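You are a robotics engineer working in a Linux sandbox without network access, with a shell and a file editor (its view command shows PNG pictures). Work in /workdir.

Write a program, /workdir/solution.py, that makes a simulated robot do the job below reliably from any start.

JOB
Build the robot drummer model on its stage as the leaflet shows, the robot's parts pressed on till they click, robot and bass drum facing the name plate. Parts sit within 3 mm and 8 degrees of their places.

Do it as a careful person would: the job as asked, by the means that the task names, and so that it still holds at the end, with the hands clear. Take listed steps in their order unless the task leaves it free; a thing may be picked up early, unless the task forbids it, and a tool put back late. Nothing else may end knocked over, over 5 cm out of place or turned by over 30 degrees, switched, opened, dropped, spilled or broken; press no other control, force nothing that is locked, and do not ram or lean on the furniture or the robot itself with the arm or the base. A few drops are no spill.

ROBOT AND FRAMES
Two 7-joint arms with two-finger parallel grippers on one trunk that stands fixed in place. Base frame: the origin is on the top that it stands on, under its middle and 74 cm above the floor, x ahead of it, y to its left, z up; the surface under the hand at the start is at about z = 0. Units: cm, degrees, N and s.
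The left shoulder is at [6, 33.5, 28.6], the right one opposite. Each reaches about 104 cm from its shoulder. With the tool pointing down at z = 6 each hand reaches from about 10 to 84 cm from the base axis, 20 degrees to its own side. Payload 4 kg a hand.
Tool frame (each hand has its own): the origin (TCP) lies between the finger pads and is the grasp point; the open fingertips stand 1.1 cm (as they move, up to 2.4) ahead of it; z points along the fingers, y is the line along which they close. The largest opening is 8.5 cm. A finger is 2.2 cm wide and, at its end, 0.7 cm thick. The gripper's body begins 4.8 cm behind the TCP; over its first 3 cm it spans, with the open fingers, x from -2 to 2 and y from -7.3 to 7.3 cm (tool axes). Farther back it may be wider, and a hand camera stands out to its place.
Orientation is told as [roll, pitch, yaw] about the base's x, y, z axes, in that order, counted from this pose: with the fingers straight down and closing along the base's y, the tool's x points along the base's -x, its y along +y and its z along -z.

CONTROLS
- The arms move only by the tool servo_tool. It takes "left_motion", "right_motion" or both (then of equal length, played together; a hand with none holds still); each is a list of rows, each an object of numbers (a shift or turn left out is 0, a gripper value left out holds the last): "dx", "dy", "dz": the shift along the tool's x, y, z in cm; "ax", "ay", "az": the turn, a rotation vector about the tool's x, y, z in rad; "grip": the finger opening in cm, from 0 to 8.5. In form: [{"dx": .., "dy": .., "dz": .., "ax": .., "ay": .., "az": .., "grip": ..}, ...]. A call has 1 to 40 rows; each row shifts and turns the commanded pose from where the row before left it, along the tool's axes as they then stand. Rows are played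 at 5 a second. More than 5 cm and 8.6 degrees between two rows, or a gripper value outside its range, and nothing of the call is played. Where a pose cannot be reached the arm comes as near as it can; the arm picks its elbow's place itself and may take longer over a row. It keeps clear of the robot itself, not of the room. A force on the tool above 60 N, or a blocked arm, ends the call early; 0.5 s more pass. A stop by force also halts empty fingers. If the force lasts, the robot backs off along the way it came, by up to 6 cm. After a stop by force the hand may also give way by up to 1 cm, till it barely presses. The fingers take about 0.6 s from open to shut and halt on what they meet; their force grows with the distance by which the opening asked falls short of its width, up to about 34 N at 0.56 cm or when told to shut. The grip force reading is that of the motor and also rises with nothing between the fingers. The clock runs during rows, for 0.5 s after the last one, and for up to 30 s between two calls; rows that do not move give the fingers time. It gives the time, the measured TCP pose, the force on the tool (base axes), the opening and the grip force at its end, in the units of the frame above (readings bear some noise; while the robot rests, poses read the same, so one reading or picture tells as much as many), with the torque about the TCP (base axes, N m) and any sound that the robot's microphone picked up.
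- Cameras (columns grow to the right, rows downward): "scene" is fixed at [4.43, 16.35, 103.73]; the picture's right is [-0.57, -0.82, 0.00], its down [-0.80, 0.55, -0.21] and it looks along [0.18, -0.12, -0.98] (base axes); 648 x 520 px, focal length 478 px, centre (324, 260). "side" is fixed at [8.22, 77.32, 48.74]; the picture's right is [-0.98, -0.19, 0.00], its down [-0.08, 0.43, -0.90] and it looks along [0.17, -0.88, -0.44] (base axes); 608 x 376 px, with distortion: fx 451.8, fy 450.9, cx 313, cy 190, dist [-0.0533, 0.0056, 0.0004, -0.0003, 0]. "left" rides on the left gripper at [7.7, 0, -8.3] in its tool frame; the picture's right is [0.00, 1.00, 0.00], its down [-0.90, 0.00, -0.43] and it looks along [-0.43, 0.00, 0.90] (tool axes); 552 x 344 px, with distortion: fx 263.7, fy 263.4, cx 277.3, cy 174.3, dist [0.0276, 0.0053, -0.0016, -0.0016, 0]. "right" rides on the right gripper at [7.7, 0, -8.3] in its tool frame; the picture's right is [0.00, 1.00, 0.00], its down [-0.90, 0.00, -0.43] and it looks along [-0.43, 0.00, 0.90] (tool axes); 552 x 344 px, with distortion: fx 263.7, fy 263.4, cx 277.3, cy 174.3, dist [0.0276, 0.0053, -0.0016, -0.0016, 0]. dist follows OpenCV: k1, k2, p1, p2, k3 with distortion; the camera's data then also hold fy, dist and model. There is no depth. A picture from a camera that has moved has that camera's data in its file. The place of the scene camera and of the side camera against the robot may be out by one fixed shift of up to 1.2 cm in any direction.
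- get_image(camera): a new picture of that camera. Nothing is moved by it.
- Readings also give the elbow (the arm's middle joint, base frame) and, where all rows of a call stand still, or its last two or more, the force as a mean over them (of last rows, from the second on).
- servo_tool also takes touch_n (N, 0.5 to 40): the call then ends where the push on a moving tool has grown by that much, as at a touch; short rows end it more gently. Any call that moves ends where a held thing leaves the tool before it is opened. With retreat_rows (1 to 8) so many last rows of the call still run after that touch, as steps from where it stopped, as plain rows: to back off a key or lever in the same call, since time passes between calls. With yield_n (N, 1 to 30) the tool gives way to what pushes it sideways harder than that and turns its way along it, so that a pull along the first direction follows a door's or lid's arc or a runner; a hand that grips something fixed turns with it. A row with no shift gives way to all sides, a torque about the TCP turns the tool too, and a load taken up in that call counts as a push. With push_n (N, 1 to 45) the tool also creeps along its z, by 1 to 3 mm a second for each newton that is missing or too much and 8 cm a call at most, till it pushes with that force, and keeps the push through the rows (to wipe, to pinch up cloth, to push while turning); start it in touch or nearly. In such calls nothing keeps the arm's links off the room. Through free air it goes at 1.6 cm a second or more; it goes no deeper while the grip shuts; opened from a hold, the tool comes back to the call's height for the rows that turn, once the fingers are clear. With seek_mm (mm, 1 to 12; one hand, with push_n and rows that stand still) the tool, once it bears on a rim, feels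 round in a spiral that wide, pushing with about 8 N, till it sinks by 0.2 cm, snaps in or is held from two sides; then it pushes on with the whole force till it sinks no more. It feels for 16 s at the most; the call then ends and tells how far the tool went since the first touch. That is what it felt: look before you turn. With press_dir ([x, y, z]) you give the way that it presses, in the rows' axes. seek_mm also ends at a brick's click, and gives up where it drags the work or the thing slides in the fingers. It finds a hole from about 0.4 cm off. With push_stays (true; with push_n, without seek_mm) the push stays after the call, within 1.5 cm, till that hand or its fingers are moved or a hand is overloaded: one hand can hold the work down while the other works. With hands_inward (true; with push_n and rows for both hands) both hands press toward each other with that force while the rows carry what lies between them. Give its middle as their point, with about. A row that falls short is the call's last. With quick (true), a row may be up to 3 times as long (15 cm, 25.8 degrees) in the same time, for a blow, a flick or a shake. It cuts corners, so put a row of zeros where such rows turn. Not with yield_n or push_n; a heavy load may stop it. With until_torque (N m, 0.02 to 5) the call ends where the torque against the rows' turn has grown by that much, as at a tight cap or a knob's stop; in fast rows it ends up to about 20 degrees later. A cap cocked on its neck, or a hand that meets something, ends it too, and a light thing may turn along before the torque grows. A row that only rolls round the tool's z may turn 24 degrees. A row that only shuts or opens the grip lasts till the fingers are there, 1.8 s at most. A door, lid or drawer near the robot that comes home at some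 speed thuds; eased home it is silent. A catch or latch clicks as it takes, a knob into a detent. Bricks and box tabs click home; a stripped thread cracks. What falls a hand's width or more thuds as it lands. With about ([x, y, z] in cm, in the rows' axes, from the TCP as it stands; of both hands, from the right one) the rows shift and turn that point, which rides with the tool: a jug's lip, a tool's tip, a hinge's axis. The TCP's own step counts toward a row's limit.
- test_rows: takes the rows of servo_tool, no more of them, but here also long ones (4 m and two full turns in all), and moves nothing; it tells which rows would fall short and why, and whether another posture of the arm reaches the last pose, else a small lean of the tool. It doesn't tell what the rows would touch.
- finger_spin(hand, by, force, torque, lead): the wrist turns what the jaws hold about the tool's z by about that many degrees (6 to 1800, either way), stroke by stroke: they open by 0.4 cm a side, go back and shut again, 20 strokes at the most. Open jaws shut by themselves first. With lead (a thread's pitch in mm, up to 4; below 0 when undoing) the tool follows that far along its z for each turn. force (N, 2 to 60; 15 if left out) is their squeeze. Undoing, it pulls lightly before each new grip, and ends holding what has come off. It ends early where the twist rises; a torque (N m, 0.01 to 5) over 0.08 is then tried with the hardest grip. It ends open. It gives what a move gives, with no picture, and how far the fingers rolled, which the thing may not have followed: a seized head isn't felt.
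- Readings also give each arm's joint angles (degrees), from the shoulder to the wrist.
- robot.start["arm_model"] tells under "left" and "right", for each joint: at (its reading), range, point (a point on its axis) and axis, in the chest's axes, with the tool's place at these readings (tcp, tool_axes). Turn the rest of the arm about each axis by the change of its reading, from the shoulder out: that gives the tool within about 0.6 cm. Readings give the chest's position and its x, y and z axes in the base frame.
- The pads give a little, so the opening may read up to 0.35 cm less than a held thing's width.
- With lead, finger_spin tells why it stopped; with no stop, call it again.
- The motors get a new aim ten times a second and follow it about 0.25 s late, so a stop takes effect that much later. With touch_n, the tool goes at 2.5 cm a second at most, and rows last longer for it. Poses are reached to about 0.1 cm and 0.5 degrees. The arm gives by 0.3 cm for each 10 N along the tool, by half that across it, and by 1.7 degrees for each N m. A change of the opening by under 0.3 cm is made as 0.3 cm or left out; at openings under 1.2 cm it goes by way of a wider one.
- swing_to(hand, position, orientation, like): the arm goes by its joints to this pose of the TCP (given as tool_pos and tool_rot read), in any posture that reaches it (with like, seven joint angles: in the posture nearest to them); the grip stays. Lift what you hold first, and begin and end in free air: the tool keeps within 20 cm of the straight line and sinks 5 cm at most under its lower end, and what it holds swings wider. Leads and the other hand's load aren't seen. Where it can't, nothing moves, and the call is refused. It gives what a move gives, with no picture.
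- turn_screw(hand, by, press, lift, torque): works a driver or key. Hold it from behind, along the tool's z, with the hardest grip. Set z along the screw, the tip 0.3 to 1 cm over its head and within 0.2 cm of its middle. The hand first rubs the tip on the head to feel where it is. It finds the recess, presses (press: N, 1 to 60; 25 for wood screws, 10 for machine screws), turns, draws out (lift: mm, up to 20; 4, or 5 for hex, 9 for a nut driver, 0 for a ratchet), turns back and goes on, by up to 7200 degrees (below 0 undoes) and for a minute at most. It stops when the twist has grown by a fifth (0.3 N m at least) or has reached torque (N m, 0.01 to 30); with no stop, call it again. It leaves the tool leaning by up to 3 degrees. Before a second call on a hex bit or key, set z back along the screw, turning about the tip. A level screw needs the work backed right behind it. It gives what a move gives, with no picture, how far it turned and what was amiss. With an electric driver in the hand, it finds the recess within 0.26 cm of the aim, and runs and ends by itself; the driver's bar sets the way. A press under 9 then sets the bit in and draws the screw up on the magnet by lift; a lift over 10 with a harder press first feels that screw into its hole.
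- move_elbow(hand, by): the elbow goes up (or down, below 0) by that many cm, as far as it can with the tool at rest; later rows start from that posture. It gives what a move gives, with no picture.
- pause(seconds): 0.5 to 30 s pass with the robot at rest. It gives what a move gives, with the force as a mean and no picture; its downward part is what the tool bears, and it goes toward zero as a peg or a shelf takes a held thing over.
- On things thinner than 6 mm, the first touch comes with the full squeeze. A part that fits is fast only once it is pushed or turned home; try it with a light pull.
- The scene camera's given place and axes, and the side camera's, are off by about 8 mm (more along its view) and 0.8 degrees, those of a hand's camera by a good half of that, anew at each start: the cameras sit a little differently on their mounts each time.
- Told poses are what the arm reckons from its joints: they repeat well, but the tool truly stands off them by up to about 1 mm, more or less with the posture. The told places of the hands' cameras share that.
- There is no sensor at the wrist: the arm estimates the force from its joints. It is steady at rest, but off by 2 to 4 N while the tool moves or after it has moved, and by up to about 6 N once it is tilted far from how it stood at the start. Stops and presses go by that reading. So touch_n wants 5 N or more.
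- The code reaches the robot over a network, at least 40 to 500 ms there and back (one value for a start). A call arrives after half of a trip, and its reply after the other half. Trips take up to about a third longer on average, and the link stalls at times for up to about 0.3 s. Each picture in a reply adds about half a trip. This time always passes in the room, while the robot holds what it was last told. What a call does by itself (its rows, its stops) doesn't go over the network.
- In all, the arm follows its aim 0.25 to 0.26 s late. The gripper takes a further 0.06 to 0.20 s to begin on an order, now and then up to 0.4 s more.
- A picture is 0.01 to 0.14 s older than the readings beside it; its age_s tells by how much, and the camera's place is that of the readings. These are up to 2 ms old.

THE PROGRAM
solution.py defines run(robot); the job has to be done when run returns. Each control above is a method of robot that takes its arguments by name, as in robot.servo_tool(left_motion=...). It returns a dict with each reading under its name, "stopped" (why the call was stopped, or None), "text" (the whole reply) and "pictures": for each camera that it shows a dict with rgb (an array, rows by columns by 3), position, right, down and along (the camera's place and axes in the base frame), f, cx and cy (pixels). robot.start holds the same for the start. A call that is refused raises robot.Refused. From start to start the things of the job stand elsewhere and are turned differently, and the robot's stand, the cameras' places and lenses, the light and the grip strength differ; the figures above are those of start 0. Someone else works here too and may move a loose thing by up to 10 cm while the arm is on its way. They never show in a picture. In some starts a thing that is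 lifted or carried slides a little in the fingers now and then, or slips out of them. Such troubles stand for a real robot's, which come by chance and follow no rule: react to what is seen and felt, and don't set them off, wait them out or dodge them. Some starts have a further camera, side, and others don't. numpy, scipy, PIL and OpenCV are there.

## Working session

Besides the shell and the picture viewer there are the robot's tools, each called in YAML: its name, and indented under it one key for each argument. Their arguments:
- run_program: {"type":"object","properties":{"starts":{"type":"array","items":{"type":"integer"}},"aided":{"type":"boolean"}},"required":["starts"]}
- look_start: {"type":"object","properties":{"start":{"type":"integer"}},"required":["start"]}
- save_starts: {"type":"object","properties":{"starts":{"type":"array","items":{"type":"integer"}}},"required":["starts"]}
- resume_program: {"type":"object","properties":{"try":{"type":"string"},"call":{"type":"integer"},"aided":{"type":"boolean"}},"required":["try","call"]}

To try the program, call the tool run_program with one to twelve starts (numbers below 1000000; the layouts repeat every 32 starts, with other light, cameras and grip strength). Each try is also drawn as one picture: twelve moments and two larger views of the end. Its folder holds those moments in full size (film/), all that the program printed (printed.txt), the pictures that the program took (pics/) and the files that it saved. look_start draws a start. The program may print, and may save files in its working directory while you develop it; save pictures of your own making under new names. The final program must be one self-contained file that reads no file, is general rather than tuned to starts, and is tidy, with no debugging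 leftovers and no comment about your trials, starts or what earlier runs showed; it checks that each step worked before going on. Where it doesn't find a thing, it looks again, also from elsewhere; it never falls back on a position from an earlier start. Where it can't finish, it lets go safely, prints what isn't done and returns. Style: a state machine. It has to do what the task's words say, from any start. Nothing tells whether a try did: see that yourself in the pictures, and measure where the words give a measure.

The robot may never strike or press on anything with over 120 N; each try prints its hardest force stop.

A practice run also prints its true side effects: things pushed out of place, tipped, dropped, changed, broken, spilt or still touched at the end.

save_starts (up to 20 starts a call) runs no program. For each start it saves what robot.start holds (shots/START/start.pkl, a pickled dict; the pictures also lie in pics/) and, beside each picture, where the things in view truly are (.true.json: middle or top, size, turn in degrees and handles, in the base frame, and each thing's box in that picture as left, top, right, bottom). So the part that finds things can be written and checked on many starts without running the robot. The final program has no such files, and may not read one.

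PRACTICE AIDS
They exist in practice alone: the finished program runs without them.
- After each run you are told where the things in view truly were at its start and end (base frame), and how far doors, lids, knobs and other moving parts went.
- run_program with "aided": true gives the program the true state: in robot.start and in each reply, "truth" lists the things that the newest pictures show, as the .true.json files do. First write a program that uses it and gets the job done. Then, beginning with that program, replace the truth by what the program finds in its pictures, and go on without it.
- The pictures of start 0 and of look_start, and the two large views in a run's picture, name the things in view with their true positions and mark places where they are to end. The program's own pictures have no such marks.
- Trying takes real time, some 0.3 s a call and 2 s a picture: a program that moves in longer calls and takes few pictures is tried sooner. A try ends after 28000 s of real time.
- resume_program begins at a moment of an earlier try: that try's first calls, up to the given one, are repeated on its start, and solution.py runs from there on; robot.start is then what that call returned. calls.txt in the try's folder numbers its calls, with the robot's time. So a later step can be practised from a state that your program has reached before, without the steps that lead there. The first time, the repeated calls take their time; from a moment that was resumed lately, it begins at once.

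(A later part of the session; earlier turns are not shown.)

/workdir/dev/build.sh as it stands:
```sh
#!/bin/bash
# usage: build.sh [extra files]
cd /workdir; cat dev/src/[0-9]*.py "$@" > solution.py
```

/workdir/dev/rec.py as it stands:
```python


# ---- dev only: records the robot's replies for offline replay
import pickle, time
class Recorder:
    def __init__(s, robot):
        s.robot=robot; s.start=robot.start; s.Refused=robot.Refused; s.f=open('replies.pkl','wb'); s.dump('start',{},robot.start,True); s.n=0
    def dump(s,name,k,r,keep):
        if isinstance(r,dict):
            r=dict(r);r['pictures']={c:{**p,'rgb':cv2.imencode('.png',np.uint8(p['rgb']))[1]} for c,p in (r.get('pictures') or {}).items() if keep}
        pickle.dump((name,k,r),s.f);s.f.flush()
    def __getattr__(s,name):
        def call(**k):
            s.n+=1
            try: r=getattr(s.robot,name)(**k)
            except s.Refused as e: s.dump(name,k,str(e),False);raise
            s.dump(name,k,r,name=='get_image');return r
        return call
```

```bash
cd /workdir && dev/build.sh dev/rec.py dev/log.py && wc -l solution.py dev/src/*.py && python3 dev/lint.py | grep -v "unused local" | head -40; ls
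```

```text
  2014 solution.py
   263 dev/src/10_base.py
    35 dev/src/20_models.py
    91 dev/src/21_parts.py
   141 dev/src/22_kit.py
   186 dev/src/30_vision.py
   132 dev/src/35_search.py
   419 dev/src/40_motion.py
   283 dev/src/50_scene.py
   113 dev/src/60_plans.py
   278 dev/src/70_builder.py
  3955 total
unused globals []
long [729, 780, 1422, 1433, 1616, 1640, 1657, 1948, 1951, 1966, 1972, 1994, 1995, 1997, 1998, 1999, 2000, 2001, 2003]
dev
pics
runs
shots
solution.py
start0
tmp
```

```bash
cd /workdir && cat dev/src/60_plans.py
```

```text
# ---------------------------------------------------------------------------------------------- plans

PASSING_COST = 5
LEANS = shift(z=1.9) @ turn(X, [0, -12, 12]) @ shift(z=-1.9)  # of the fingers across their pads


class Planner:
    """Chooses grasps that serve both where a part lies and at its seat, if need be by way of the other hand."""

    def __init__(self, cell):
        self.cell, self.random = cell, cell.random

    def costs(self, hand, tools, widths, part, slack=0.0):
        """What it costs to work on a part at each tool pose, and to come and go; inf where that cannot be done."""
        visits = ((tools, 0), (tools, SPARE), (tools @ shift(z=-2.5), SPARE), (tools @ BACK, SPARE), (LIFT @ tools, 0))
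        tilt = angle(tools[:, :3, 2], -Z)
        leeway = np.min([hand.leeway(frames) for frames, _ in visits[1:]], 0)
        room = np.where((tilt < 72) & (leeway > 4), 2.0, 0)
        for width, (frames, spare) in itertools.product(np.unique(widths), visits):
            alive = np.flatnonzero((room > 0) & (widths == width))
            room[alive] = np.minimum(room[alive], self.cell.clearance(hand, frames[alive], width + spare, skip=[part]) + slack)
        crossing = np.maximum(10 - hand.side * (tools[:, 1, 3] - 20 * tools[:, 1, 2]), 0)
        costs = (tilt / 40) ** 2 + (crossing / 20) ** 2 + 12 / np.maximum(leeway, 1) + 0.4 / (np.abs(room) + 0.15)
        return np.where(room > 0, costs, np.inf)

    def table(self, hand, part, frame, lean=EYE, slack=0.0):
        """The costs of all the grasps (turns x grasps) on a part at this pose."""
        grasps, widths, _ = part.kind.grasps
        tools = frame @ part.kind.spins[:, None] @ grasps @ lean
        costs = self.costs(hand, tools.reshape(-1, 4, 4), np.tile(widths, len(tools)), part, slack)
        return costs.reshape(tools.shape[:2])

    def picks(self, part):
        """Ways to pick a part up, the best first: a hand, its grasp, its lean out of that grasp, and the width."""
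        grasps, widths, costs = part.kind.grasps
        grasps = (part.kind.spins[:, None] @ grasps).reshape(-1, 4, 4)
        widths = np.tile(widths, len(part.kind.spins))
        at_seat = {hand: self.table(hand, part, part.seat, slack=0.1).min(0) for hand in self.cell.hands}
        for slack, leans in itertools.product((0, 0.3), (LEANS[:1], LEANS[1:])):
            tables = [(hand, lean, self.table(hand, part, part.pose, lean, slack) + costs
                       + self.random.random(len(costs)) * part.tries) for hand in at_seat for lean in leans]
            options = [((table + at_seat[hand]).flat[index], hand, lean, index)
                       for hand, lean, table in tables for index in cheapest((table + at_seat[hand]).ravel(), 4)]
            if min((option[0] for option in options), default=np.inf) > 7 + PASSING_COST:
                for (hand, lean, table), width in itertools.product(tables, np.unique(widths)):
                    for index in cheapest(np.where(widths == width, table.ravel(), np.inf), 4):
                        meetings = self.meetings(hand, part, inverse(grasps[index]), width, at_seat[hand.other])
                        onward = meetings[0][0] if meetings else 30
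                        options.append((table.flat[index] + PASSING_COST + onward, hand, lean, index))
            for _, hand, lean, index in sorted(options, key=lambda option: option[0])[:8]:
                yield hand, grasps[index], lean, widths[index]

    def seats(self, hand):
        """The tool poses that would put the part in the hand on its seat, the best first."""
        tools = hand.load.seat @ hand.load.kind.spins @ inverse(hand.hold)
        return tools[cheapest(self.costs(hand, tools, hand.width, hand.load, slack=0.2) + 0.2 * hand.effort(tools), 4)]

    def meetings(self, giver, part, hold, width, at_seat):
        """Ways to pass a part on, the best first: cost, the giver's pose, the taker's grasp and its width."""
        taker, (grasps, widths, costs), spins = giver.other, part.kind.grasps, part.kind.spins
        grasps = (spins[:, None] @ grasps).reshape(-1, 4, 4)
        widths, costs = np.tile(widths, len(spins)), np.tile(costs + at_seat, len(spins))
        spread = angle((hold @ grasps)[:, :3, 2], Z)
        costs = np.where((spread > 55) & (spread < 155), costs + ((spread - 95) / 35) ** 2, np.inf)
        room = np.where(np.isfinite(costs), 1.5, 0)
        for other_width, (opening, spare, back) in itertools.product(np.unique(widths), ((0, SPARE, 0), (SPARE, 0, 0), (0, SPARE, 2.5))):
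            mine, theirs = gripper(width + opening), gripper(other_width + spare)
            for first, second, flip in ((mine, theirs, False), (theirs, mine, True)):
                alive = np.flatnonzero((room > 0.25) & (widths == other_width))
                between = hold @ grasps[alive] @ shift(z=-back)
                room[alive] = np.minimum(room[alive], first.gap(second, inverse(between) if flip else between))
        costs = np.where(room > 0.25, costs + 1 / np.maximum(room, 0.25), np.inf)
        meetings = []
        for index in cheapest(costs, 3):
            meetings += [(costs[index] + cost, tool, grasps[index], widths[index])
                         for cost, tool in self.meeting_places(giver, part, hold, hold @ grasps[index])]
        return sorted(meetings, key=lambda meeting: meeting[0])

    def meeting_places(self, giver, part, hold, between):
        """Costs and poses of the giver at which both hands can stand, this far apart, in free air."""
        taker, count = giver.other, 3000
        middle = axes(between[:3, 2] + Z, (between[:3, 2] - Z) * giver.side)
        sways = spin(self.random.normal(size=(count, 3)) * (0.45, 0.45, 0.7))
        tools = pose(self.random.uniform((22, -20, 9), (46, 20, 24), (count, 3)), sways @ axes(-Z, Y) @ middle.T)
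        stands = ((giver, tools), (giver, tools @ BACK), (taker, tools @ between), (taker, tools @ between @ BACK))
        leeway = np.min([hand.leeway(frames) for hand, frames in stands], 0)
        costs = np.where(leeway > 5, 15 / np.maximum(leeway, 1) + 0.08 * tools[:, 2, 3], np.inf)
        order = cheapest(costs, 120)
        for hand, frames in stands:
            order = order[self.cell.clearance(hand, frames[order], OPEN, (part.shape, hold) if hand is giver else None, [part]) > 2]
        gaps = length(giver.links(tools[order])[:, :-2, None] - taker.links(tools[order] @ between)[:, None, :-2]).min((1, 2))
        return [(costs[index], tools[index]) for index in order[gaps > 2 * LINK_RADIUS + 5][:2]]

    def presses(self, part):
        """Hands and poses for pressing a part home with the shut fingertips, the best first."""
        leans = (turn(Z, np.arange(0, 360, 30))[:, None] @ turn(Y, [0, -12, 12])).reshape(-1, 4, 4)
        tools = part.seat @ shift(z=part.kind.crown + 0.4) @ leans @ pose(rotation=TOOL_DOWN) @ shift(z=-fingertip_reach(0))
        costs = np.concatenate([self.costs(hand, tools, 0.0, part) + 0.25 * hand.effort(tools) + angle(tools[:, :3, 2], -Z) / 10
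                                for hand in self.cell.hands])
        return [(self.cell.hands[index // len(tools)], tools[index % len(tools)]) for index in cheapest(costs, 5)]

    def rests(self, hand):
        """Tool poses that hold the part just over a free spot of the board, upright if that can be done."""
        part, count = hand.load, 400
        turns = [hand.aim[:3, :3], hand.hold[:3, :3].T, axes(-Z, hand.aim[:3, 0] + 0.1)]
        choice = self.random.integers(3, size=count)
        tools = pose(self.random.uniform((22, -32, 0), (46, 32, 0), (count, 3)), spin(self.random.uniform(-3, 3, (count, 1)) * Z) @ np.array(turns)[choice])
        tools[:, 2, 3] = BOARD_TOP + 0.6 - carry(tools @ hand.hold, part.shape.tips)[..., 2].min(1)
        free = self.cell.clearance(hand, shift(z=2) @ tools, hand.width + SPARE, (part.shape, hand.hold), [part]) > 2.3
        costs = self.costs(hand, tools, hand.width, part) + 0.3 * hand.effort(tools) + 4 * (choice != 1)
        return tools[cheapest(np.where(free, costs, np.inf), 5)]
```

```bash
cd /workdir && cat dev/src/70_builder.py
```

```text
# -------------------------------------------------------------------------------------- state machine

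State = enum.Enum('State', 'SURVEY CHOOSE FIND PICK CARRY PASS_ON LINE_UP SEAT PRESS CHECK SET_DOWN RECOVER REVIEW FINISH')

HOVER = PEG + 0.35  # the height of a part over its seat while it is lined up
TOUCH, SETTLING, COAXING, CLICKING = 6, 8, 12, 28  # forces
EMPTY = 0.3  # an opening with nothing between the fingers
MOST_TRIES = 12


class Builder:
    """Builds the model. Each state is a method that returns the next state; a setback leads to RECOVER."""

    def __init__(self, robot):
        self.cell = Cell(robot)
        self.scene = Scene(self.cell)
        self.planner = Planner(self.cell)
        self.part = self.hand = None
        self.surveys = self.reviews = self.setbacks = 0
        self.passes = self.misses = self.stumbles = 0  # since the part was picked up

    def run(self):
        state = State.SURVEY
        while state:
            try:
                state = getattr(self, state.name.lower())()
            except (Setback, self.cell.robot.Refused) as trouble:
                print(f'{state.name}, {self.part.name if self.part else "stage"}: {trouble}')
                self.setbacks += 1
                self.stumbles += 1
                if self.part:
                    self.part.tries += 1
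                state = State.RECOVER if self.setbacks < 80 else State.FINISH

    def survey(self):
        """Looks over the whole table and finds everything that is not yet in its place."""
        scene = self.scene
        self.surveys += 1
        if self.surveys == 1:
            for hand in self.cell.hands:
                hand.servo(glide(hand.aim, pose((36, 20 * hand.side, 21), TOOL_DOWN)))
            for hand in self.cell.hands:
                hand.raise_elbow()
                hand.reset_posture()
        pictures = scene.tour()
        if scene.board.pose is None:
            scene.find_room(pictures)
        else:
            scene.find_stage_again(pictures)
        scene.find_parts([part for part in scene.parts if not part.seated], pictures)
        return State.CHOOSE

    def choose(self):
        """Takes the first part in the leaflet's order that is still to do and has something to stand on."""
        if self.scene.board.pose is None:
            return State.SURVEY if self.surveys < 3 else State.FINISH
        self.part = next((part for part in self.scene.parts if not part.done and part.tries < MOST_TRIES
                          and (part.parent is self.scene.stage or part.parent.done)), None)
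        if self.part is None:
            return State.REVIEW
        return State.CHECK if self.part.seated else State.FIND

    def find(self):
        """Makes sure where the part lies and which way round."""
        part = self.part
        for twin in self.scene.parts:
            if twin.kind is part.kind and twin is not part and not twin.seated and twin.pose is not None:
                if part.pose is None or part.crosses(twin) != (part.tries // 2 % 2 == 1):
                    part.trade(twin)
        if part.pose is not None and (part.certain or self.scene.inspect(part)):
            return State.PICK
        part.tries += 2
        return State.SURVEY if self.surveys < 9 else State.CHOOSE

    def pick(self):
        part = self.part
        for hand, grasp, lean, width in self.planner.picks(part):
            if self.cell.try_to_go(hand, part.pose @ grasp @ lean @ BACK, width + SPARE):
                break
        else:
            raise Setback('there is no way to grip it')
        self.hand, part.certain = hand, False
        self.passes = self.misses = self.stumbles = 0
        if not self.scene.refine(part, [*part.pictures[:3], hand.picture()]):
            raise Setback('it is not where it was')
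        self.close_on(hand, grasp, width, lean)
        hand.slide(LIFT @ hand.aim, step=0.8)
        return State.CARRY

    def close_on(self, hand, grasp, width, lean=EYE):
        """Feels its way to the grasp, shuts the fingers, which squares the part to them, and checks their width."""
        tool = self.part.pose @ grasp @ lean
        hand.slide(tool @ shift(z=-2.5), touch_n=TOUCH + 2)
        if hand.slide(tool, step=0.35, touch_n=TOUCH + 1):
            if length(hand.tool[:3, 3] - tool[:3, 3]) > 0.45:
                raise Setback('the fingers met something on the way')
            hand.slide(hand.aim @ shift(z=-0.15))
        hand.grip(0)
        if abs(hand.width - width) > 0.45:
            hand.grip(width + SPARE)
            raise Setback('the fingers did not close on it')
        self.part.pose = tool @ inverse(grasp)
        hand.take(self.part)

    def let_go(self, hand):
        hand.load = None
        hand.grip(hand.width + SPARE)
        hand.slide(hand.aim @ BACK, step=1.2)

    def feel_load(self):
        if self.hand.width < EMPTY:
            raise Setback('it has slipped from the fingers')

    def carry(self):
        """Takes the part to its seat if the grasp allows, and has the other hand's camera watch."""
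        hand = self.hand
        self.feel_load()
        self.scene.locate_load(hand, [hand.picture()])
        if self.stumbles > 2 or self.part.tries >= MOST_TRIES:
            return State.SET_DOWN
        if any(self.cell.try_to_go(hand, LIFT @ tool) for tool in self.planner.seats(hand)):
            self.scene.watch(hand)
            return State.LINE_UP
        return State.PASS_ON if self.passes < 2 else State.SET_DOWN

    def pass_on(self):
        """Hands the part over to the other hand."""
        part, giver, taker = self.part, self.hand, self.hand.other
        self.passes += 1
        at_seat = self.planner.table(taker, part, part.seat).min(0)
        for _, tool, grasp, width in self.planner.meetings(giver, part, giver.hold, giver.width, at_seat):
            if self.cell.try_to_go(giver, tool) and self.cell.try_to_go(taker, part.pose @ grasp @ BACK, width + SPARE):
                break
        else:
            return State.SET_DOWN
        self.feel_load()
        pictures = self.cell.pictures(taker)
        if not (self.scene.locate_load(giver, pictures) and self.scene.refine(part, pictures)):
            raise Setback('the other hand does not see it')
        self.close_on(taker, grasp, width)
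        self.hand = taker
        self.let_go(giver)
        return State.CARRY

    def measure_load(self):
        """Measures the held part against its seat, in pictures from both hands."""
        self.feel_load()
        pictures = self.cell.pictures(self.hand)
        if not self.scene.locate_load(self.hand, pictures):
            raise Setback('it is not to be seen in the fingers')
        if not self.scene.measure_seat(self.part, pictures):
            raise Setback('its seat is not where it was')

    def over_seat(self, height):
        """The aim that holds the part this far over its seat."""
        return shift(z=height) @ self.part.seat @ inverse(self.part.pose) @ self.hand.aim

    def line_up(self):
        """Holds the socket just over the peg."""
        for _ in range(5):
            self.measure_load()
            sideways, height, degrees = self.part.misfit
            if sideways < 0.15 and PEG < height < HOVER + 0.4 and degrees < 3:
                return State.SEAT
            if degrees > 12 or sideways > 2:
                raise Setback('it has shifted in the fingers')
            if height > HOVER + 1 or height < PEG + 0.1:
                self.hand.slide(self.over_seat(HOVER + 0.6), touch_n=TOUCH + 2)
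            self.hand.slide(self.over_seat(HOVER), step=0.3, still=2, touch_n=TOUCH + 2)
        raise Setback('it does not hold still over its peg')

    def seat(self):
        """Lowers the part onto its peg by touch, pushes it home and lets go. After a miss it tries a little to one side."""
        part, hand = self.part, self.hand
        nudge = pose(turn(Z, 137 * self.misses)[:3, 0] * (0.13 + 0.012 * self.misses) * (self.misses > 1))
        centred = length(carry(inverse(hand.hold), 0.7 * fingertip_reach(hand.width) * Z[None])[0, :2]) < 1.3
        self.cell.sounds = ''
        hand.slide(nudge @ self.over_seat(HOVER - 0.1), still=1)
        hand.slide(shift(z=-0.35 - part.misfit[1]) @ hand.aim, step=0.12, touch_n=TOUCH)
        if centred and part.misfit[1] > 0.3:
            hand.push(COAXING)
        if part.misfit[1] < 0.62:
            hand.push(CLICKING if part.kind.crown and centred else SETTLING)
            self.measure_load()
        if part.misfit[1] > (0.55 if part.kind.crown else 0.3) or part.misfit[2] > 9:
            hand.slide(shift(z=2) @ hand.aim, step=0.6)
            self.misses += 1
            if self.misses % 5 == 0:
                raise Setback('it does not go onto its peg')
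            return State.LINE_UP
        part.seated, part.clicked = True, 'snap' in self.cell.sounds
        self.let_go(hand)
        return State.CHECK

    def check(self):
        """Looks whether the part sits in its place."""
        part, scene = self.part, self.scene
        if not (scene.measure_seat(part, self.cell.pictures(self.hand)) and part.in_place):
            part.pose = part.seat
            pictures = scene.round_stage(40, 24)
            scene.find_stage_again(pictures)
            if not (scene.measure_seat(part, pictures) and part.in_place):
                scene.unseat(part)
                raise Setback('it does not sit in its place')
        if part.kind.crown and not part.clicked:
            return State.PRESS
        part.done = True
        return State.CHOOSE

    def press(self):
        """Presses one of the robot's parts home with the shut fingertips."""
        part = self.part
        for hand, tool in self.planner.presses(part):
            if self.cell.try_to_go(hand, LIFT @ tool, 0):
                break
        else:
            raise Setback('there is no way to press it')
        self.hand, self.cell.sounds = hand, ''
        hand.slide(shift(z=0.6) @ tool, touch_n=TOUCH + 2)
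        hand.slide(shift(z=-0.9) @ tool, step=0.15, touch_n=TOUCH)
        hand.push(CLICKING + 2 * part.tries)
        part.clicked = 'snap' in self.cell.sounds
        hand.slide(shift(z=1.5) @ LIFT @ tool)
        hand.grip(4)
        if not part.clicked:
            raise Setback('it did not click')
        return State.CHECK

    def set_down(self):
        """Puts the part on a free spot of the board, to take it anew."""
        hand = self.hand
        self.part.tries += 1
        for tool in self.planner.rests(hand):
            if self.cell.try_to_go(hand, LIFT @ tool):
                hand.slide(shift(z=-1.5) @ tool, step=0.3, touch_n=TOUCH)
                self.let_go(hand)
                return State.CHOOSE
        raise Setback('there is no place to put it down')

    def recover(self):
        """Draws the hands back, and finds out whether the part is still held and the stage still in its place."""
        scene = self.scene
        for hand in self.cell.hands:
            if hand.load and hand.width < EMPTY:
                hand.load.pose = shift(z=2 - hand.load.centre[2]) @ hand.load.pose
                hand.load = None
            self.cell.withdraw(hand)
        if scene.board.pose is not None and not scene.measure([], self.cell.pictures(self.cell.hands[0]))[0]:
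            scene.find_stage_again(scene.round_stage(55, 28))
        if self.hand and self.hand.load:
            return State.CARRY
        return State.SURVEY if self.part and self.part.tries % 4 == 3 else State.CHOOSE

    def review(self):
        """Looks the whole model over; what has come out of place is done again."""
        scene, done = self.scene, [part for part in self.scene.parts if part.done]
        self.reviews += 1
        seen = scene.measure(done, scene.round_stage(35, 24))
        doubtful = [part for part, there in zip(done, seen[1:]) if not (there and part.in_place)]
        for part in doubtful:
            part.done = False
        return State.CHOOSE if doubtful and self.reviews < 4 else State.FINISH

    def finish(self):
        """Takes the hands clear and tells what is not done."""
        for hand in self.cell.hands * 2:
            with contextlib.suppress(Setback, self.cell.robot.Refused):
                if hand.load:
                    hand.slide(shift(z=-hand.load.centre[2]) @ hand.aim, step=0.7, touch_n=TOUCH + 2)
                    self.let_go(hand)
                self.cell.withdraw(hand)
                self.cell.park(hand, lambda park: abs(abs(park[1, 3]) - 38))
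        missing = [part.name for part in self.scene.parts if not part.done]
        print('Not done: ' + ', '.join(missing) if missing else 'The drummer is built.')


def run(robot):
    Builder(robot).run()
```

```bash
cd /workdir && cat dev/src/40_motion.py
```

```text
# ----------------------------------------------------------------------------------------------- arms

TOOL_DOWN = np.diag([-1.0, 1.0, -1.0])
JOINT_SIGNS = {'left': (-1, 1, 1, 1, 1, 1, 1), 'right': (1, 1, -1, 1, -1, 1, -1)}
JOINT_AXES = np.array([Z, Y, Z, Y, Z, Y, Z])
JOINT_LOW = np.array([-120, -45, -90, 25, -150, 14, -164])
JOINT_HIGH = np.array([120, 110, 90, 141, 150, 111, 164])
LINK_RADIUS = 4.8
WIDE, NARROW = 1.7, 0.85  # the room that paths leave: as a rule, and where they are taken slowly
BACK = shift(z=-5.5)  # from where the fingers close to where they wait
LIFT = shift(z=3.5)


def cheapest(costs, count):
    """The indices of the lowest few costs that are finite."""
    order = np.argsort(costs)[:count]
    return order[np.isfinite(costs[order])]


def directions(bearings):
    """Unit vectors for rows that begin with an azimuth and an elevation."""
    return (turn(Z, bearings[:, 0]) @ turn(Y, -bearings[:, 1]))[:, :3, 0]


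def leading(flags):
    """How many of the flags are set before the first that is not."""
    return np.logical_and.accumulate(flags).sum()


def glide(start, end, step=3.5, sweep=0.14):
    """Poses along the straight line to the end, at most so many cm and radians apart."""
    motion = to_motion(inverse(start) @ end)
    rows = int(max(length(motion[:3]) / step, length(motion[3:]) / sweep)) + 1
    return start @ from_motion(np.arange(1, rows + 1)[:, None] / rows * motion)


class Hand:
    """One arm: its geometry, its readings and its moves."""

    def __init__(self, cell, name):
        self.cell, self.name = cell, name
        model = cell.robot.start['arm_model'][name]
        points = np.array([*model['point'], model['tcp']]) + cell.robot.start['chest position']
        self.shoulder = np.array([*points[0, :2], points[1, 2]])
        self.upper_arm, self.forearm, self.wrist = length(points[[3, 5, 7]] - points[[1, 3, 5]])
        self.side = np.sign(self.shoulder[1])
        self.aim = self.tool
        self.camera = inverse(self.tool) @ camera_pose(cell.robot.start['pictures'][name])
        self.mount = EYE
        self.tint = np.zeros(2)
        self.load = None
        self.first_hold = EYE

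    def read(self, key):
        return np.array(self.cell.reading[f'{self.name}_{key}'], float)

    @property
    def tool(self):
        return pose(self.read('tool_pos'), Rotation.from_euler('xyz', self.read('tool_rot'), True).as_matrix() @ TOOL_DOWN)

    @property
    def width(self):
        return float(self.read('width'))

    @property
    def joints(self):
        return self.read('joint angles') * JOINT_SIGNS[self.name]

    @property
    def hold(self):
        """The pose of the load in the tool's frame."""
        return inverse(self.tool) @ self.load.pose

    @property
    def other(self):
        return next(hand for hand in self.cell.hands if hand is not self)

    def posture(self, tools):
        """Joint angles with the elbow up, and the elbow's place, for a stack of tool poses."""
        reach = tools[:, :3, 3] - self.wrist * tools[:, :3, 2] - self.shoulder
        span = length(reach)
        a, b = self.upper_arm, self.forearm
        heading = np.arctan2(reach[:, 1], reach[:, 0])
        lift = np.arccos(reach[:, 2] / span) - np.arccos(np.clip((a * a + span ** 2 - b * b) / (2 * a * span), -1, 1))
        bend = np.arccos(np.clip((span ** 2 - a * a - b * b) / (2 * a * b), -1, 1))
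        plane = spin(heading[:, None] * Z)
        m = np.swapaxes(plane @ spin((lift + bend)[:, None] * Y), 1, 2) @ tools[:, :3, :3] * (-1, -1, 1)
        joints = np.c_[heading, lift, 0 * lift, bend, np.arctan2(m[:, 1, 2], m[:, 0, 2]),
                       np.arccos(np.clip(m[:, 2, 2], -1, 1)), np.arctan2(m[:, 2, 1], -m[:, 2, 0])]
        return np.degrees(joints), self.shoulder + a * (plane @ spin(lift[:, None] * Y))[:, :, 2]

    def chain(self, joints):
        """The frames that follow each of the seven joints at these angles, and then the tool's."""
        frames = [pose(self.shoulder)]
        for axis, angles, reach in zip(JOINT_AXES, joints.T, (0, 0, self.upper_arm, 0, self.forearm, 0, self.wrist)):
            frames.append(frames[-1] @ turn(axis, angles) @ shift(z=reach))
        return np.array([*frames[1:], frames[-1] @ turn(Z, 180)])

    def rows(self, start, end, pace):
        """Joint angles, one row apart at this share of the full pace, from one posture to another."""
        tools = self.chain(np.linspace(start, end, 9))[-1]
        steps = to_motion(inverse(tools[:-1]) @ tools[1:])
        count = int(8 * max(length(steps[:, :3]).max() / 3.4, length(steps[:, 3:]).max() / 0.135) / pace) + 1
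        return np.linspace(start, end, count + 1)[1:]

    def forecast(self, path):
        """The joint angles that the arm really takes along a path, which it follows with the least turning."""
        joints, course = self.joints, []
        for goal in np.repeat(path, 2, 0):
            frames = self.chain(joints)
            tool, lines = frames[7], np.einsum('ijk,ik->ij', frames[:7, :3, :3], JOINT_AXES)
            levers = np.c_[np.cross(lines, tool[:3, 3] - frames[:7, :3, 3]) @ tool[:3, :3], lines @ tool[:3, :3]]
            joints = joints + np.degrees(to_motion(inverse(tool) @ goal) @ np.linalg.pinv(levers))
            course.append(joints)
        return np.array(course[1::2])

    def leeway(self, tools):
        """Degrees that are left to the nearest joint limit; below zero where a pose is out of reach."""
        joints = self.posture(tools)[0]
        return np.minimum(joints - JOINT_LOW, JOINT_HIGH - joints).min(1)

    def effort(self, tools):
        """Roughly how many seconds it takes to get to each pose."""
        joints = self.posture(np.concatenate([self.aim[None], tools]))[0]
        return np.abs(joints[1:] - joints[0]).max(1) / 40 + length(tools[:, :3, 3] - self.aim[:3, 3]) / 20

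    def links(self, tools):
        """Centres of the balls that stand for the arm's links."""
        elbows = self.posture(tools)[1]
        wrists, flanges = (tools[:, :3, 3] - back * tools[:, :3, 2] for back in (self.wrist, 18))
        lines = (((self.shoulder + elbows) / 2, elbows, 5), (elbows, wrists, 7), (wrists, flanges, 3))
        return np.concatenate([np.linspace(a, b, count, axis=1) for a, b, count in lines], 1)

    def take(self, part):
        self.load = part
        self.first_hold = self.hold

    def model(self, frame):
        """The load as it is to be fitted from this pose on: it can slide and swing between the pads, but not across them."""
        guess = Guess(self.tool, (0.4, 0.1, 0.4), (1.2, 8, 1.2), start=frame @ inverse(self.first_hold))
        return self.load.shape, guess, self.first_hold

    def picture(self):
        data = self.cell.robot.get_image(camera=self.name)['pictures'][self.name]
        other = self.other
        wrist, flange = carry(other.tool, -np.outer((self.wrist, 15), Z))
        joints = (other.shoulder, other.read('elbow'), wrist, flange)
        arm = Shape(*(rod(GREY, a, b, LINK_RADIUS) for a, b in zip(joints, joints[1:])))
        return Picture(self, data, [(gripper(self.width), self.tool), (gripper(other.width), other.tool), (arm, EYE)])

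    def servo(self, path, grip=None, still=0, **options):
        """Plays the poses as rows and keeps track of the commanded pose. Returns why it stopped, if it did."""
        path = np.array([self.aim, *path])
        motions = to_motion(inverse(path[:-1]) @ path[1:]).tolist() if len(path) > 1 else []
        rows = [dict(zip(('dx', 'dy', 'dz', 'ax', 'ay', 'az'), motion)) for motion in motions]
        rows += [{} for _ in range(still)]
        if grip is not None:
            rows[0]['grip'] = float(np.clip(grip, 0, OPEN))
        stopped = self.cell.call('servo_tool', **{f'{self.name}_motion': rows}, **options)
        astray = to_motion(inverse(path[-1]) @ self.tool)
        lost_track = stopped or 'push_n' in options or length(astray[:3]) > 0.17 or length(astray[3:]) > 0.015
        self.aim = self.tool if lost_track else path[-1]
        return stopped

    def grip(self, width):
        self.servo([], grip=width, still=1)

    def slide(self, end, step=1.5, **options):
        """A short, straight and slow move."""
        return self.servo(glide(self.aim, end, step, 0.07), **options)

    def push(self, force):
        """Presses straight down with this force for a second."""
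        self.servo([], still=5, push_n=force, press_dir=(-self.tool[2, :3]).tolist())

    def raise_elbow(self):
        """Brings the elbow most of the way back up."""
        elbow, planned = self.read('elbow'), self.posture(self.aim[None])[1][0]
        if length(elbow - planned) > 6.5:
            self.cell.call('move_elbow', hand=self.name, by=float(planned[2] - elbow[2]) + 1)
            self.aim = self.tool

    def reset_posture(self):
        """Swings the arm into the very posture that the plans count on."""
        like = self.posture(self.aim[None])[0][0] * JOINT_SIGNS[self.name]
        orientation = Rotation.from_matrix(self.aim[:3, :3] @ TOOL_DOWN).as_euler('xyz', True)
        with contextlib.suppress(self.cell.robot.Refused):
            self.cell.call('swing_to', hand=self.name, position=self.aim[:3, 3].tolist(),
                           orientation=orientation.tolist(), like=like.tolist())
        self.aim = self.tool

    def mend_posture(self):
        """Resets the posture where the hand has room to sway meanwhile, and elsewhere raises the elbow."""
        sway = self.chain(np.linspace(self.joints, self.posture(self.aim[None])[0][0], 9))[-1]
        if self.cell.room(self, sway, self.width).min() > NARROW:
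            self.reset_posture()
        self.raise_elbow()

    def steady_rows(self, path):
        """How many rows can be played before the arm strays far from its planned postures, or toward something."""
        courses = np.array([self.forecast(path), self.posture(path)[0]])
        elbows, wrists = self.chain(courses.reshape(-1, 7))[[3, 5], :, :3, 3]
        forearms = np.linspace(elbows, wrists, 5)[:3].reshape(3, 2, -1, 3)
        real, planned = np.min([shape.distance(carry(inverse(frame), forearms)) for shape, frame in self.cell.solids()], (0, 1))
        in_range = (np.abs(courses[0] - courses[1]) < 40) & (np.abs(courses[0]) < 171)
        return leading(in_range.all(1) & (length(forearms[0, 0] - forearms[0, 1]) < 13) & (real > np.minimum(planned - 1, 11.5)))

    def travel(self, path, grip=None):
        """Follows a planned path in legs, and mends the posture between them."""
        shortfalls = 0
        while len(path):
            if self.steady_rows(path[:3]) < len(path[:3]):
                self.mend_posture()
            path = np.concatenate([glide(self.aim, path[0]), path[1:]])
            leg, path = np.split(path, [max(self.steady_rows(path[:36]), 2)])
            stopped = self.servo(leg, grip=grip, still=0 if len(path) else 2)
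            if stopped and any(word in stopped for word in ('force', 'blocked', 'left the')):
                raise Setback(f'the {self.name} arm was stopped: {stopped}')
            astray = length(to_motion(inverse(self.aim) @ leg) * (1, 1, 1, 20, 20, 20))
            if astray[-1] > 1.5:
                shortfalls += 1
                if shortfalls > 2:
                    raise Setback(f'the {self.name} arm fell short of its path')
                self.mend_posture()
                path = np.concatenate([leg[min(astray.argmin() + 1, len(leg) - 1):], path])


class Cell:
    """The robot, what is known of the things around it, and paths that keep clear of them."""

    def __init__(self, robot):
        self.robot, self.reading = robot, robot.start
        self.hands = [Hand(self, 'left'), Hand(self, 'right')]
        self.things = []
        self.sounds = ''
        self.random = np.random.default_rng(0)

    @property
    def free_hands(self):
        return [hand for hand in self.hands if not hand.load]

    def call(self, control, **arguments):
        holds = {hand: hand.hold for hand in self.hands if hand.load}
        self.reading = getattr(self.robot, control)(**arguments)
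        self.sounds += str(self.reading.get('heard') or '')
        for hand, hold in holds.items():
            hand.load.pose = hand.tool @ hold
        return self.reading['stopped']

    def pictures(self, hand):
        """A picture from each hand, this one's last."""
        return [hand.other.picture(), hand.picture()]

    def solids(self, skip=()):
        return [(thing.shape, thing.pose) for thing in self.things if thing.pose is not None and thing not in skip]

    def clearance(self, hand, tools, width, load=None, skip=()):
        """The least room between a hand with its arm and the things, at each tool pose. load is a shape and its hold."""
        room = np.full(len(tools), -np.inf)
        alive = np.flatnonzero(hand.leeway(tools) > -4)
        room[alive] = np.inf
        for thing in self.things:
            alive = alive[room[alive] > -0.5]
            if thing.pose is None or thing in skip or not len(alive):
                continue
            gaps = [gap_between(gripper(width), tools[alive], thing.shape, thing.pose)]
            if load:
                gaps.append(gap_between(load[0], tools[alive] @ load[1], thing.shape, thing.pose))
            room[alive] = np.minimum(room[alive], np.min(gaps, 0) - thing.berth)
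        alive = alive[room[alive] > -0.5]
        if len(alive):
            links = hand.links(tools[alive])
            for thing in self.things:
                if thing.pose is not None and thing not in skip:
                    gaps = thing.shape.distance(carry(inverse(thing.pose), links)).min(1) - LINK_RADIUS - thing.berth
                    room[alive] = np.minimum(room[alive], gaps)
        return room

    @staticmethod
    def elbow_room(hand, tools, width, other_tool):
        """The least room between the two arms at each tool pose of one of them."""
        links, other_links = hand.links(tools), hand.other.links(other_tool[None])[0]
        mine, theirs = gripper(width), gripper(hand.other.width)
        return np.min([length(links[:, :, None] - other_links).min((1, 2)) - 2 * LINK_RADIUS - 2,
                       mine.distance(carry(inverse(tools), other_links)).min(1) - LINK_RADIUS - 1,
                       theirs.distance(carry(inverse(other_tool), links)).min(1) - LINK_RADIUS - 1,
                       theirs.gap(mine, inverse(other_tool) @ tools)], 0)

    def room(self, hand, tools, width, mind_other=True):
        """The least room around a hand, its arm and its load at each tool pose."""
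        gaps = self.clearance(hand, tools, width, hand.load and (hand.load.shape, hand.hold), [hand.load])
        return np.minimum(gaps, self.elbow_room(hand, tools, width, hand.other.aim)) if mind_other else gaps

    def path(self, hand, end, width, mind_other=True):
        """Poses that lead the hand to the end without touching anything, or None."""
        def clear_rows(start, stop, margin):
            rows = hand.rows(start, stop, margin / WIDE)
            tools = hand.chain(rows)[-1]
            offsets = to_motion((inverse(ends)[:, None] @ tools).reshape(-1, 4, 4)).reshape(2, -1, 6)
            away = np.maximum(length(offsets * (1, 1, 1, 15, 15, 15)) - 4, 0)
            wanted = np.minimum((rooms[:, None] + 0.1 * away).min(0), margin) - 0.15
            count = leading((self.room(hand, tools, width, mind_other) > wanted) & (tools[:, 2, 3] > ends[:, 2, 3].min() - 3))
            return rows[:count], count == len(rows)

        ends = np.array([hand.aim, end])
        rooms = self.room(hand, ends, width, mind_other)
        if rooms[1] < 0:
            return None
        route = self.plain_route(hand, ends, clear_rows)
        route = self.winding_route(hand, ends, clear_rows) if route is None else route
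        return None if route is None else np.concatenate([hand.chain(route)[-1, :-1], ends[1:]])

    @staticmethod
    def plain_route(hand, ends, clear_rows):
        """Joint angles that go up, across and down again, or None."""
        is_near = length(ends[1, :3, 3] - ends[0, :3, 3]) < 10
        for height in (0, 8, 12, 16, 20, 24)[0 if is_near else 1 if hand.load else 3:]:
            raised = pose(np.maximum(height - ends[:, 2:3, 3], 0) * Z) @ ends
            stops, legs = hand.posture(np.array([ends[0], *raised, ends[1]]))[0], []
            for start, stop in zip(stops, stops[1:]):
                rows, is_through = clear_rows(start, stop, WIDE)
                if not is_through:
                    break
                legs += [rows] if np.abs(stop - start).max() > 0.01 else []
            else:
                return np.concatenate(legs or [stops[-1:]])
        return None

    def winding_route(self, hand, ends, clear_rows):
        """Joint angles that are found by growing routes from both ends in random steps till two meet, or None."""
        trees = [[joints[None]] for joints in hand.posture(ends)[0]]
        for attempt in range(240):
            mine, theirs = trees[attempt % 2], trees[1 - attempt % 2]
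            route = mine[self.random.integers(len(mine))]
            tool = hand.chain(route[-1])[-1]
            tool = pose(self.random.normal((0, 0, 3), 7)) @ tool @ pose(rotation=spin(self.random.normal(0, 0.25, 3)))
            rows, _ = clear_rows(route[-1], np.clip(hand.posture(tool[None])[0][0], JOINT_LOW, JOINT_HIGH), NARROW)
            if len(rows) > 2:
                route = np.concatenate([route, rows])
                other = min(theirs, key=lambda branch: length((branch[-1] - route[-1]) * (3, 3, 0, 3, 2, 2, 1)))
                rows, is_through = clear_rows(route[-1], other[-1], NARROW)
                if is_through:
                    return self.shortened(np.concatenate([route, rows, other[-2::-1]])[::1 - attempt % 2 * 2], clear_rows)
                mine += [route, np.concatenate([route, rows[:-2]])]
        return None

    def shortened(self, route, clear_rows):
        for _ in range(20):
            first, last = np.sort(self.random.integers(len(route), size=2))
            rows, is_through = clear_rows(route[first], route[last], WIDE)
            if is_through and len(rows) < last - first:
                route = np.concatenate([route[:first + 1], rows, route[last + 1:]])
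        return route

    def park(self, hand, cost):
        """Takes a hand to the parking place that is nearest and has the least cost. Returns whether it could."""
        places = np.array(list(itertools.product((24, 32, 40), hand.side * np.array([14, 26, 38, 50, 62]), [24])))
        parks = (pose(places, TOOL_DOWN)[:, None] @ turn(Z, np.array([10, 90, 170, 260]))).reshape(-1, 4, 4)
        parks = parks[(self.clearance(hand, parks, OPEN) > 2) & (hand.leeway(parks) > 3)]
        for index in np.argsort(hand.effort(parks) + [cost(park) for park in parks])[:6]:
            path = self.path(hand, parks[index], hand.width)
            if path is not None:
                hand.travel(path)
                return True
        return False

    def make_way(self, hand, tools):
        """Gets the other hand clear of this hand at all these tool poses. Returns whether it could."""
        if self.elbow_room(hand, tools, OPEN, hand.other.aim).min() < WIDE:
            self.park(hand.other, lambda park: -5 * min(self.elbow_room(hand, tools[::-2], OPEN, park).min(), 5))
        return self.elbow_room(hand, tools, OPEN, hand.other.aim).min() >= WIDE

    def try_to_go(self, hand, end, width=None):
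        """Takes a hand through free air, getting the other out of the way if it has to. Returns whether there was a way."""
        widest = hand.width if width is None else max(width, hand.width)
        path = self.path(hand, end, widest, mind_other=bool(hand.other.load))
        if path is not None and not hand.other.load and not self.make_way(hand, path):
            path = self.path(hand, end, widest)
        if path is not None:
            hand.travel(path, width)
        return path is not None

    def withdraw(self, hand):
        """Backs a hand away from whatever it is close to."""
        hand.aim = hand.tool
        if self.room(hand, hand.aim[None], hand.width)[0] < 1.5:
            ways = np.array([hand.aim @ shift(z=-5), shift(z=4) @ hand.aim][::-1 if hand.load else 1])
            hand.slide(ways[int(np.diff(self.room(hand, ways, hand.width))[0] > 2)], step=1)

    def aim_camera(self, hands, target, bearings, costs):
        """Has a hand's camera see the target from a cheap bearing: azimuth, elevation, distance. Returns the hand."""
        lines = directions(bearings)
        rolls, glances = np.array(list(itertools.product(range(0, 360, 45), (0, -22, 22)))).T
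        cameras = pose(target + bearings[:, 2:] * lines, axes(-lines, np.cross(lines, Z)))
        cameras = (cameras[:, None] @ turn(Z, rolls) @ turn(Y, glances)).reshape(-1, 4, 4)
        costs, choices = np.add.outer(costs, np.abs(glances) / 20).ravel(), []
        for hand in hands:
            tools = cameras @ inverse(hand.camera)
            cost = costs + 0.5 * hand.effort(tools) + (angle(tools[:, :3, 2], -Z) / 50) ** 2
            order = cheapest(np.where(hand.leeway(tools) > 6, cost, np.inf), 4000)
            if hand.other.load:
                lowered = inverse(LIFT) @ hand.other.aim
                for stand in (hand.other.aim, lowered, lowered @ BACK):
                    order = order[self.elbow_room(hand, tools[order], OPEN, stand) > 2.5]
            order = order[:600][self.clearance(hand, tools[order[:600]], OPEN) > 1.5]
            choices += [(cost[index], hand, tools[index]) for index in order[:48:8]]
        for _, hand, tool in sorted(choices, key=lambda choice: choice[0]):
            if self.try_to_go(hand, tool, OPEN):
                return hand
        return None

    def look(self, hands, target, azimuth, elevation=45, distance=18, skip=()):
        """A picture of the target, from as near to the given bearing as one of the hands can get, or None."""
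        changes = np.array(list(itertools.product((0, -20, 20, -45, 45), (0, 12, 25, 40), (0, 4, 9))))
        changes = changes[changes[:, 1] + elevation < 90]
        bearings = changes + (azimuth, elevation, distance)
        hidden = blocked(target, target + bearings[:, 2:] * directions(bearings), self.solids(skip))
        hand = self.aim_camera(hands, target, bearings, np.abs(changes) @ (0.06, 0.1, 0.3) + 4 * hidden)
        return hand and hand.picture()
```

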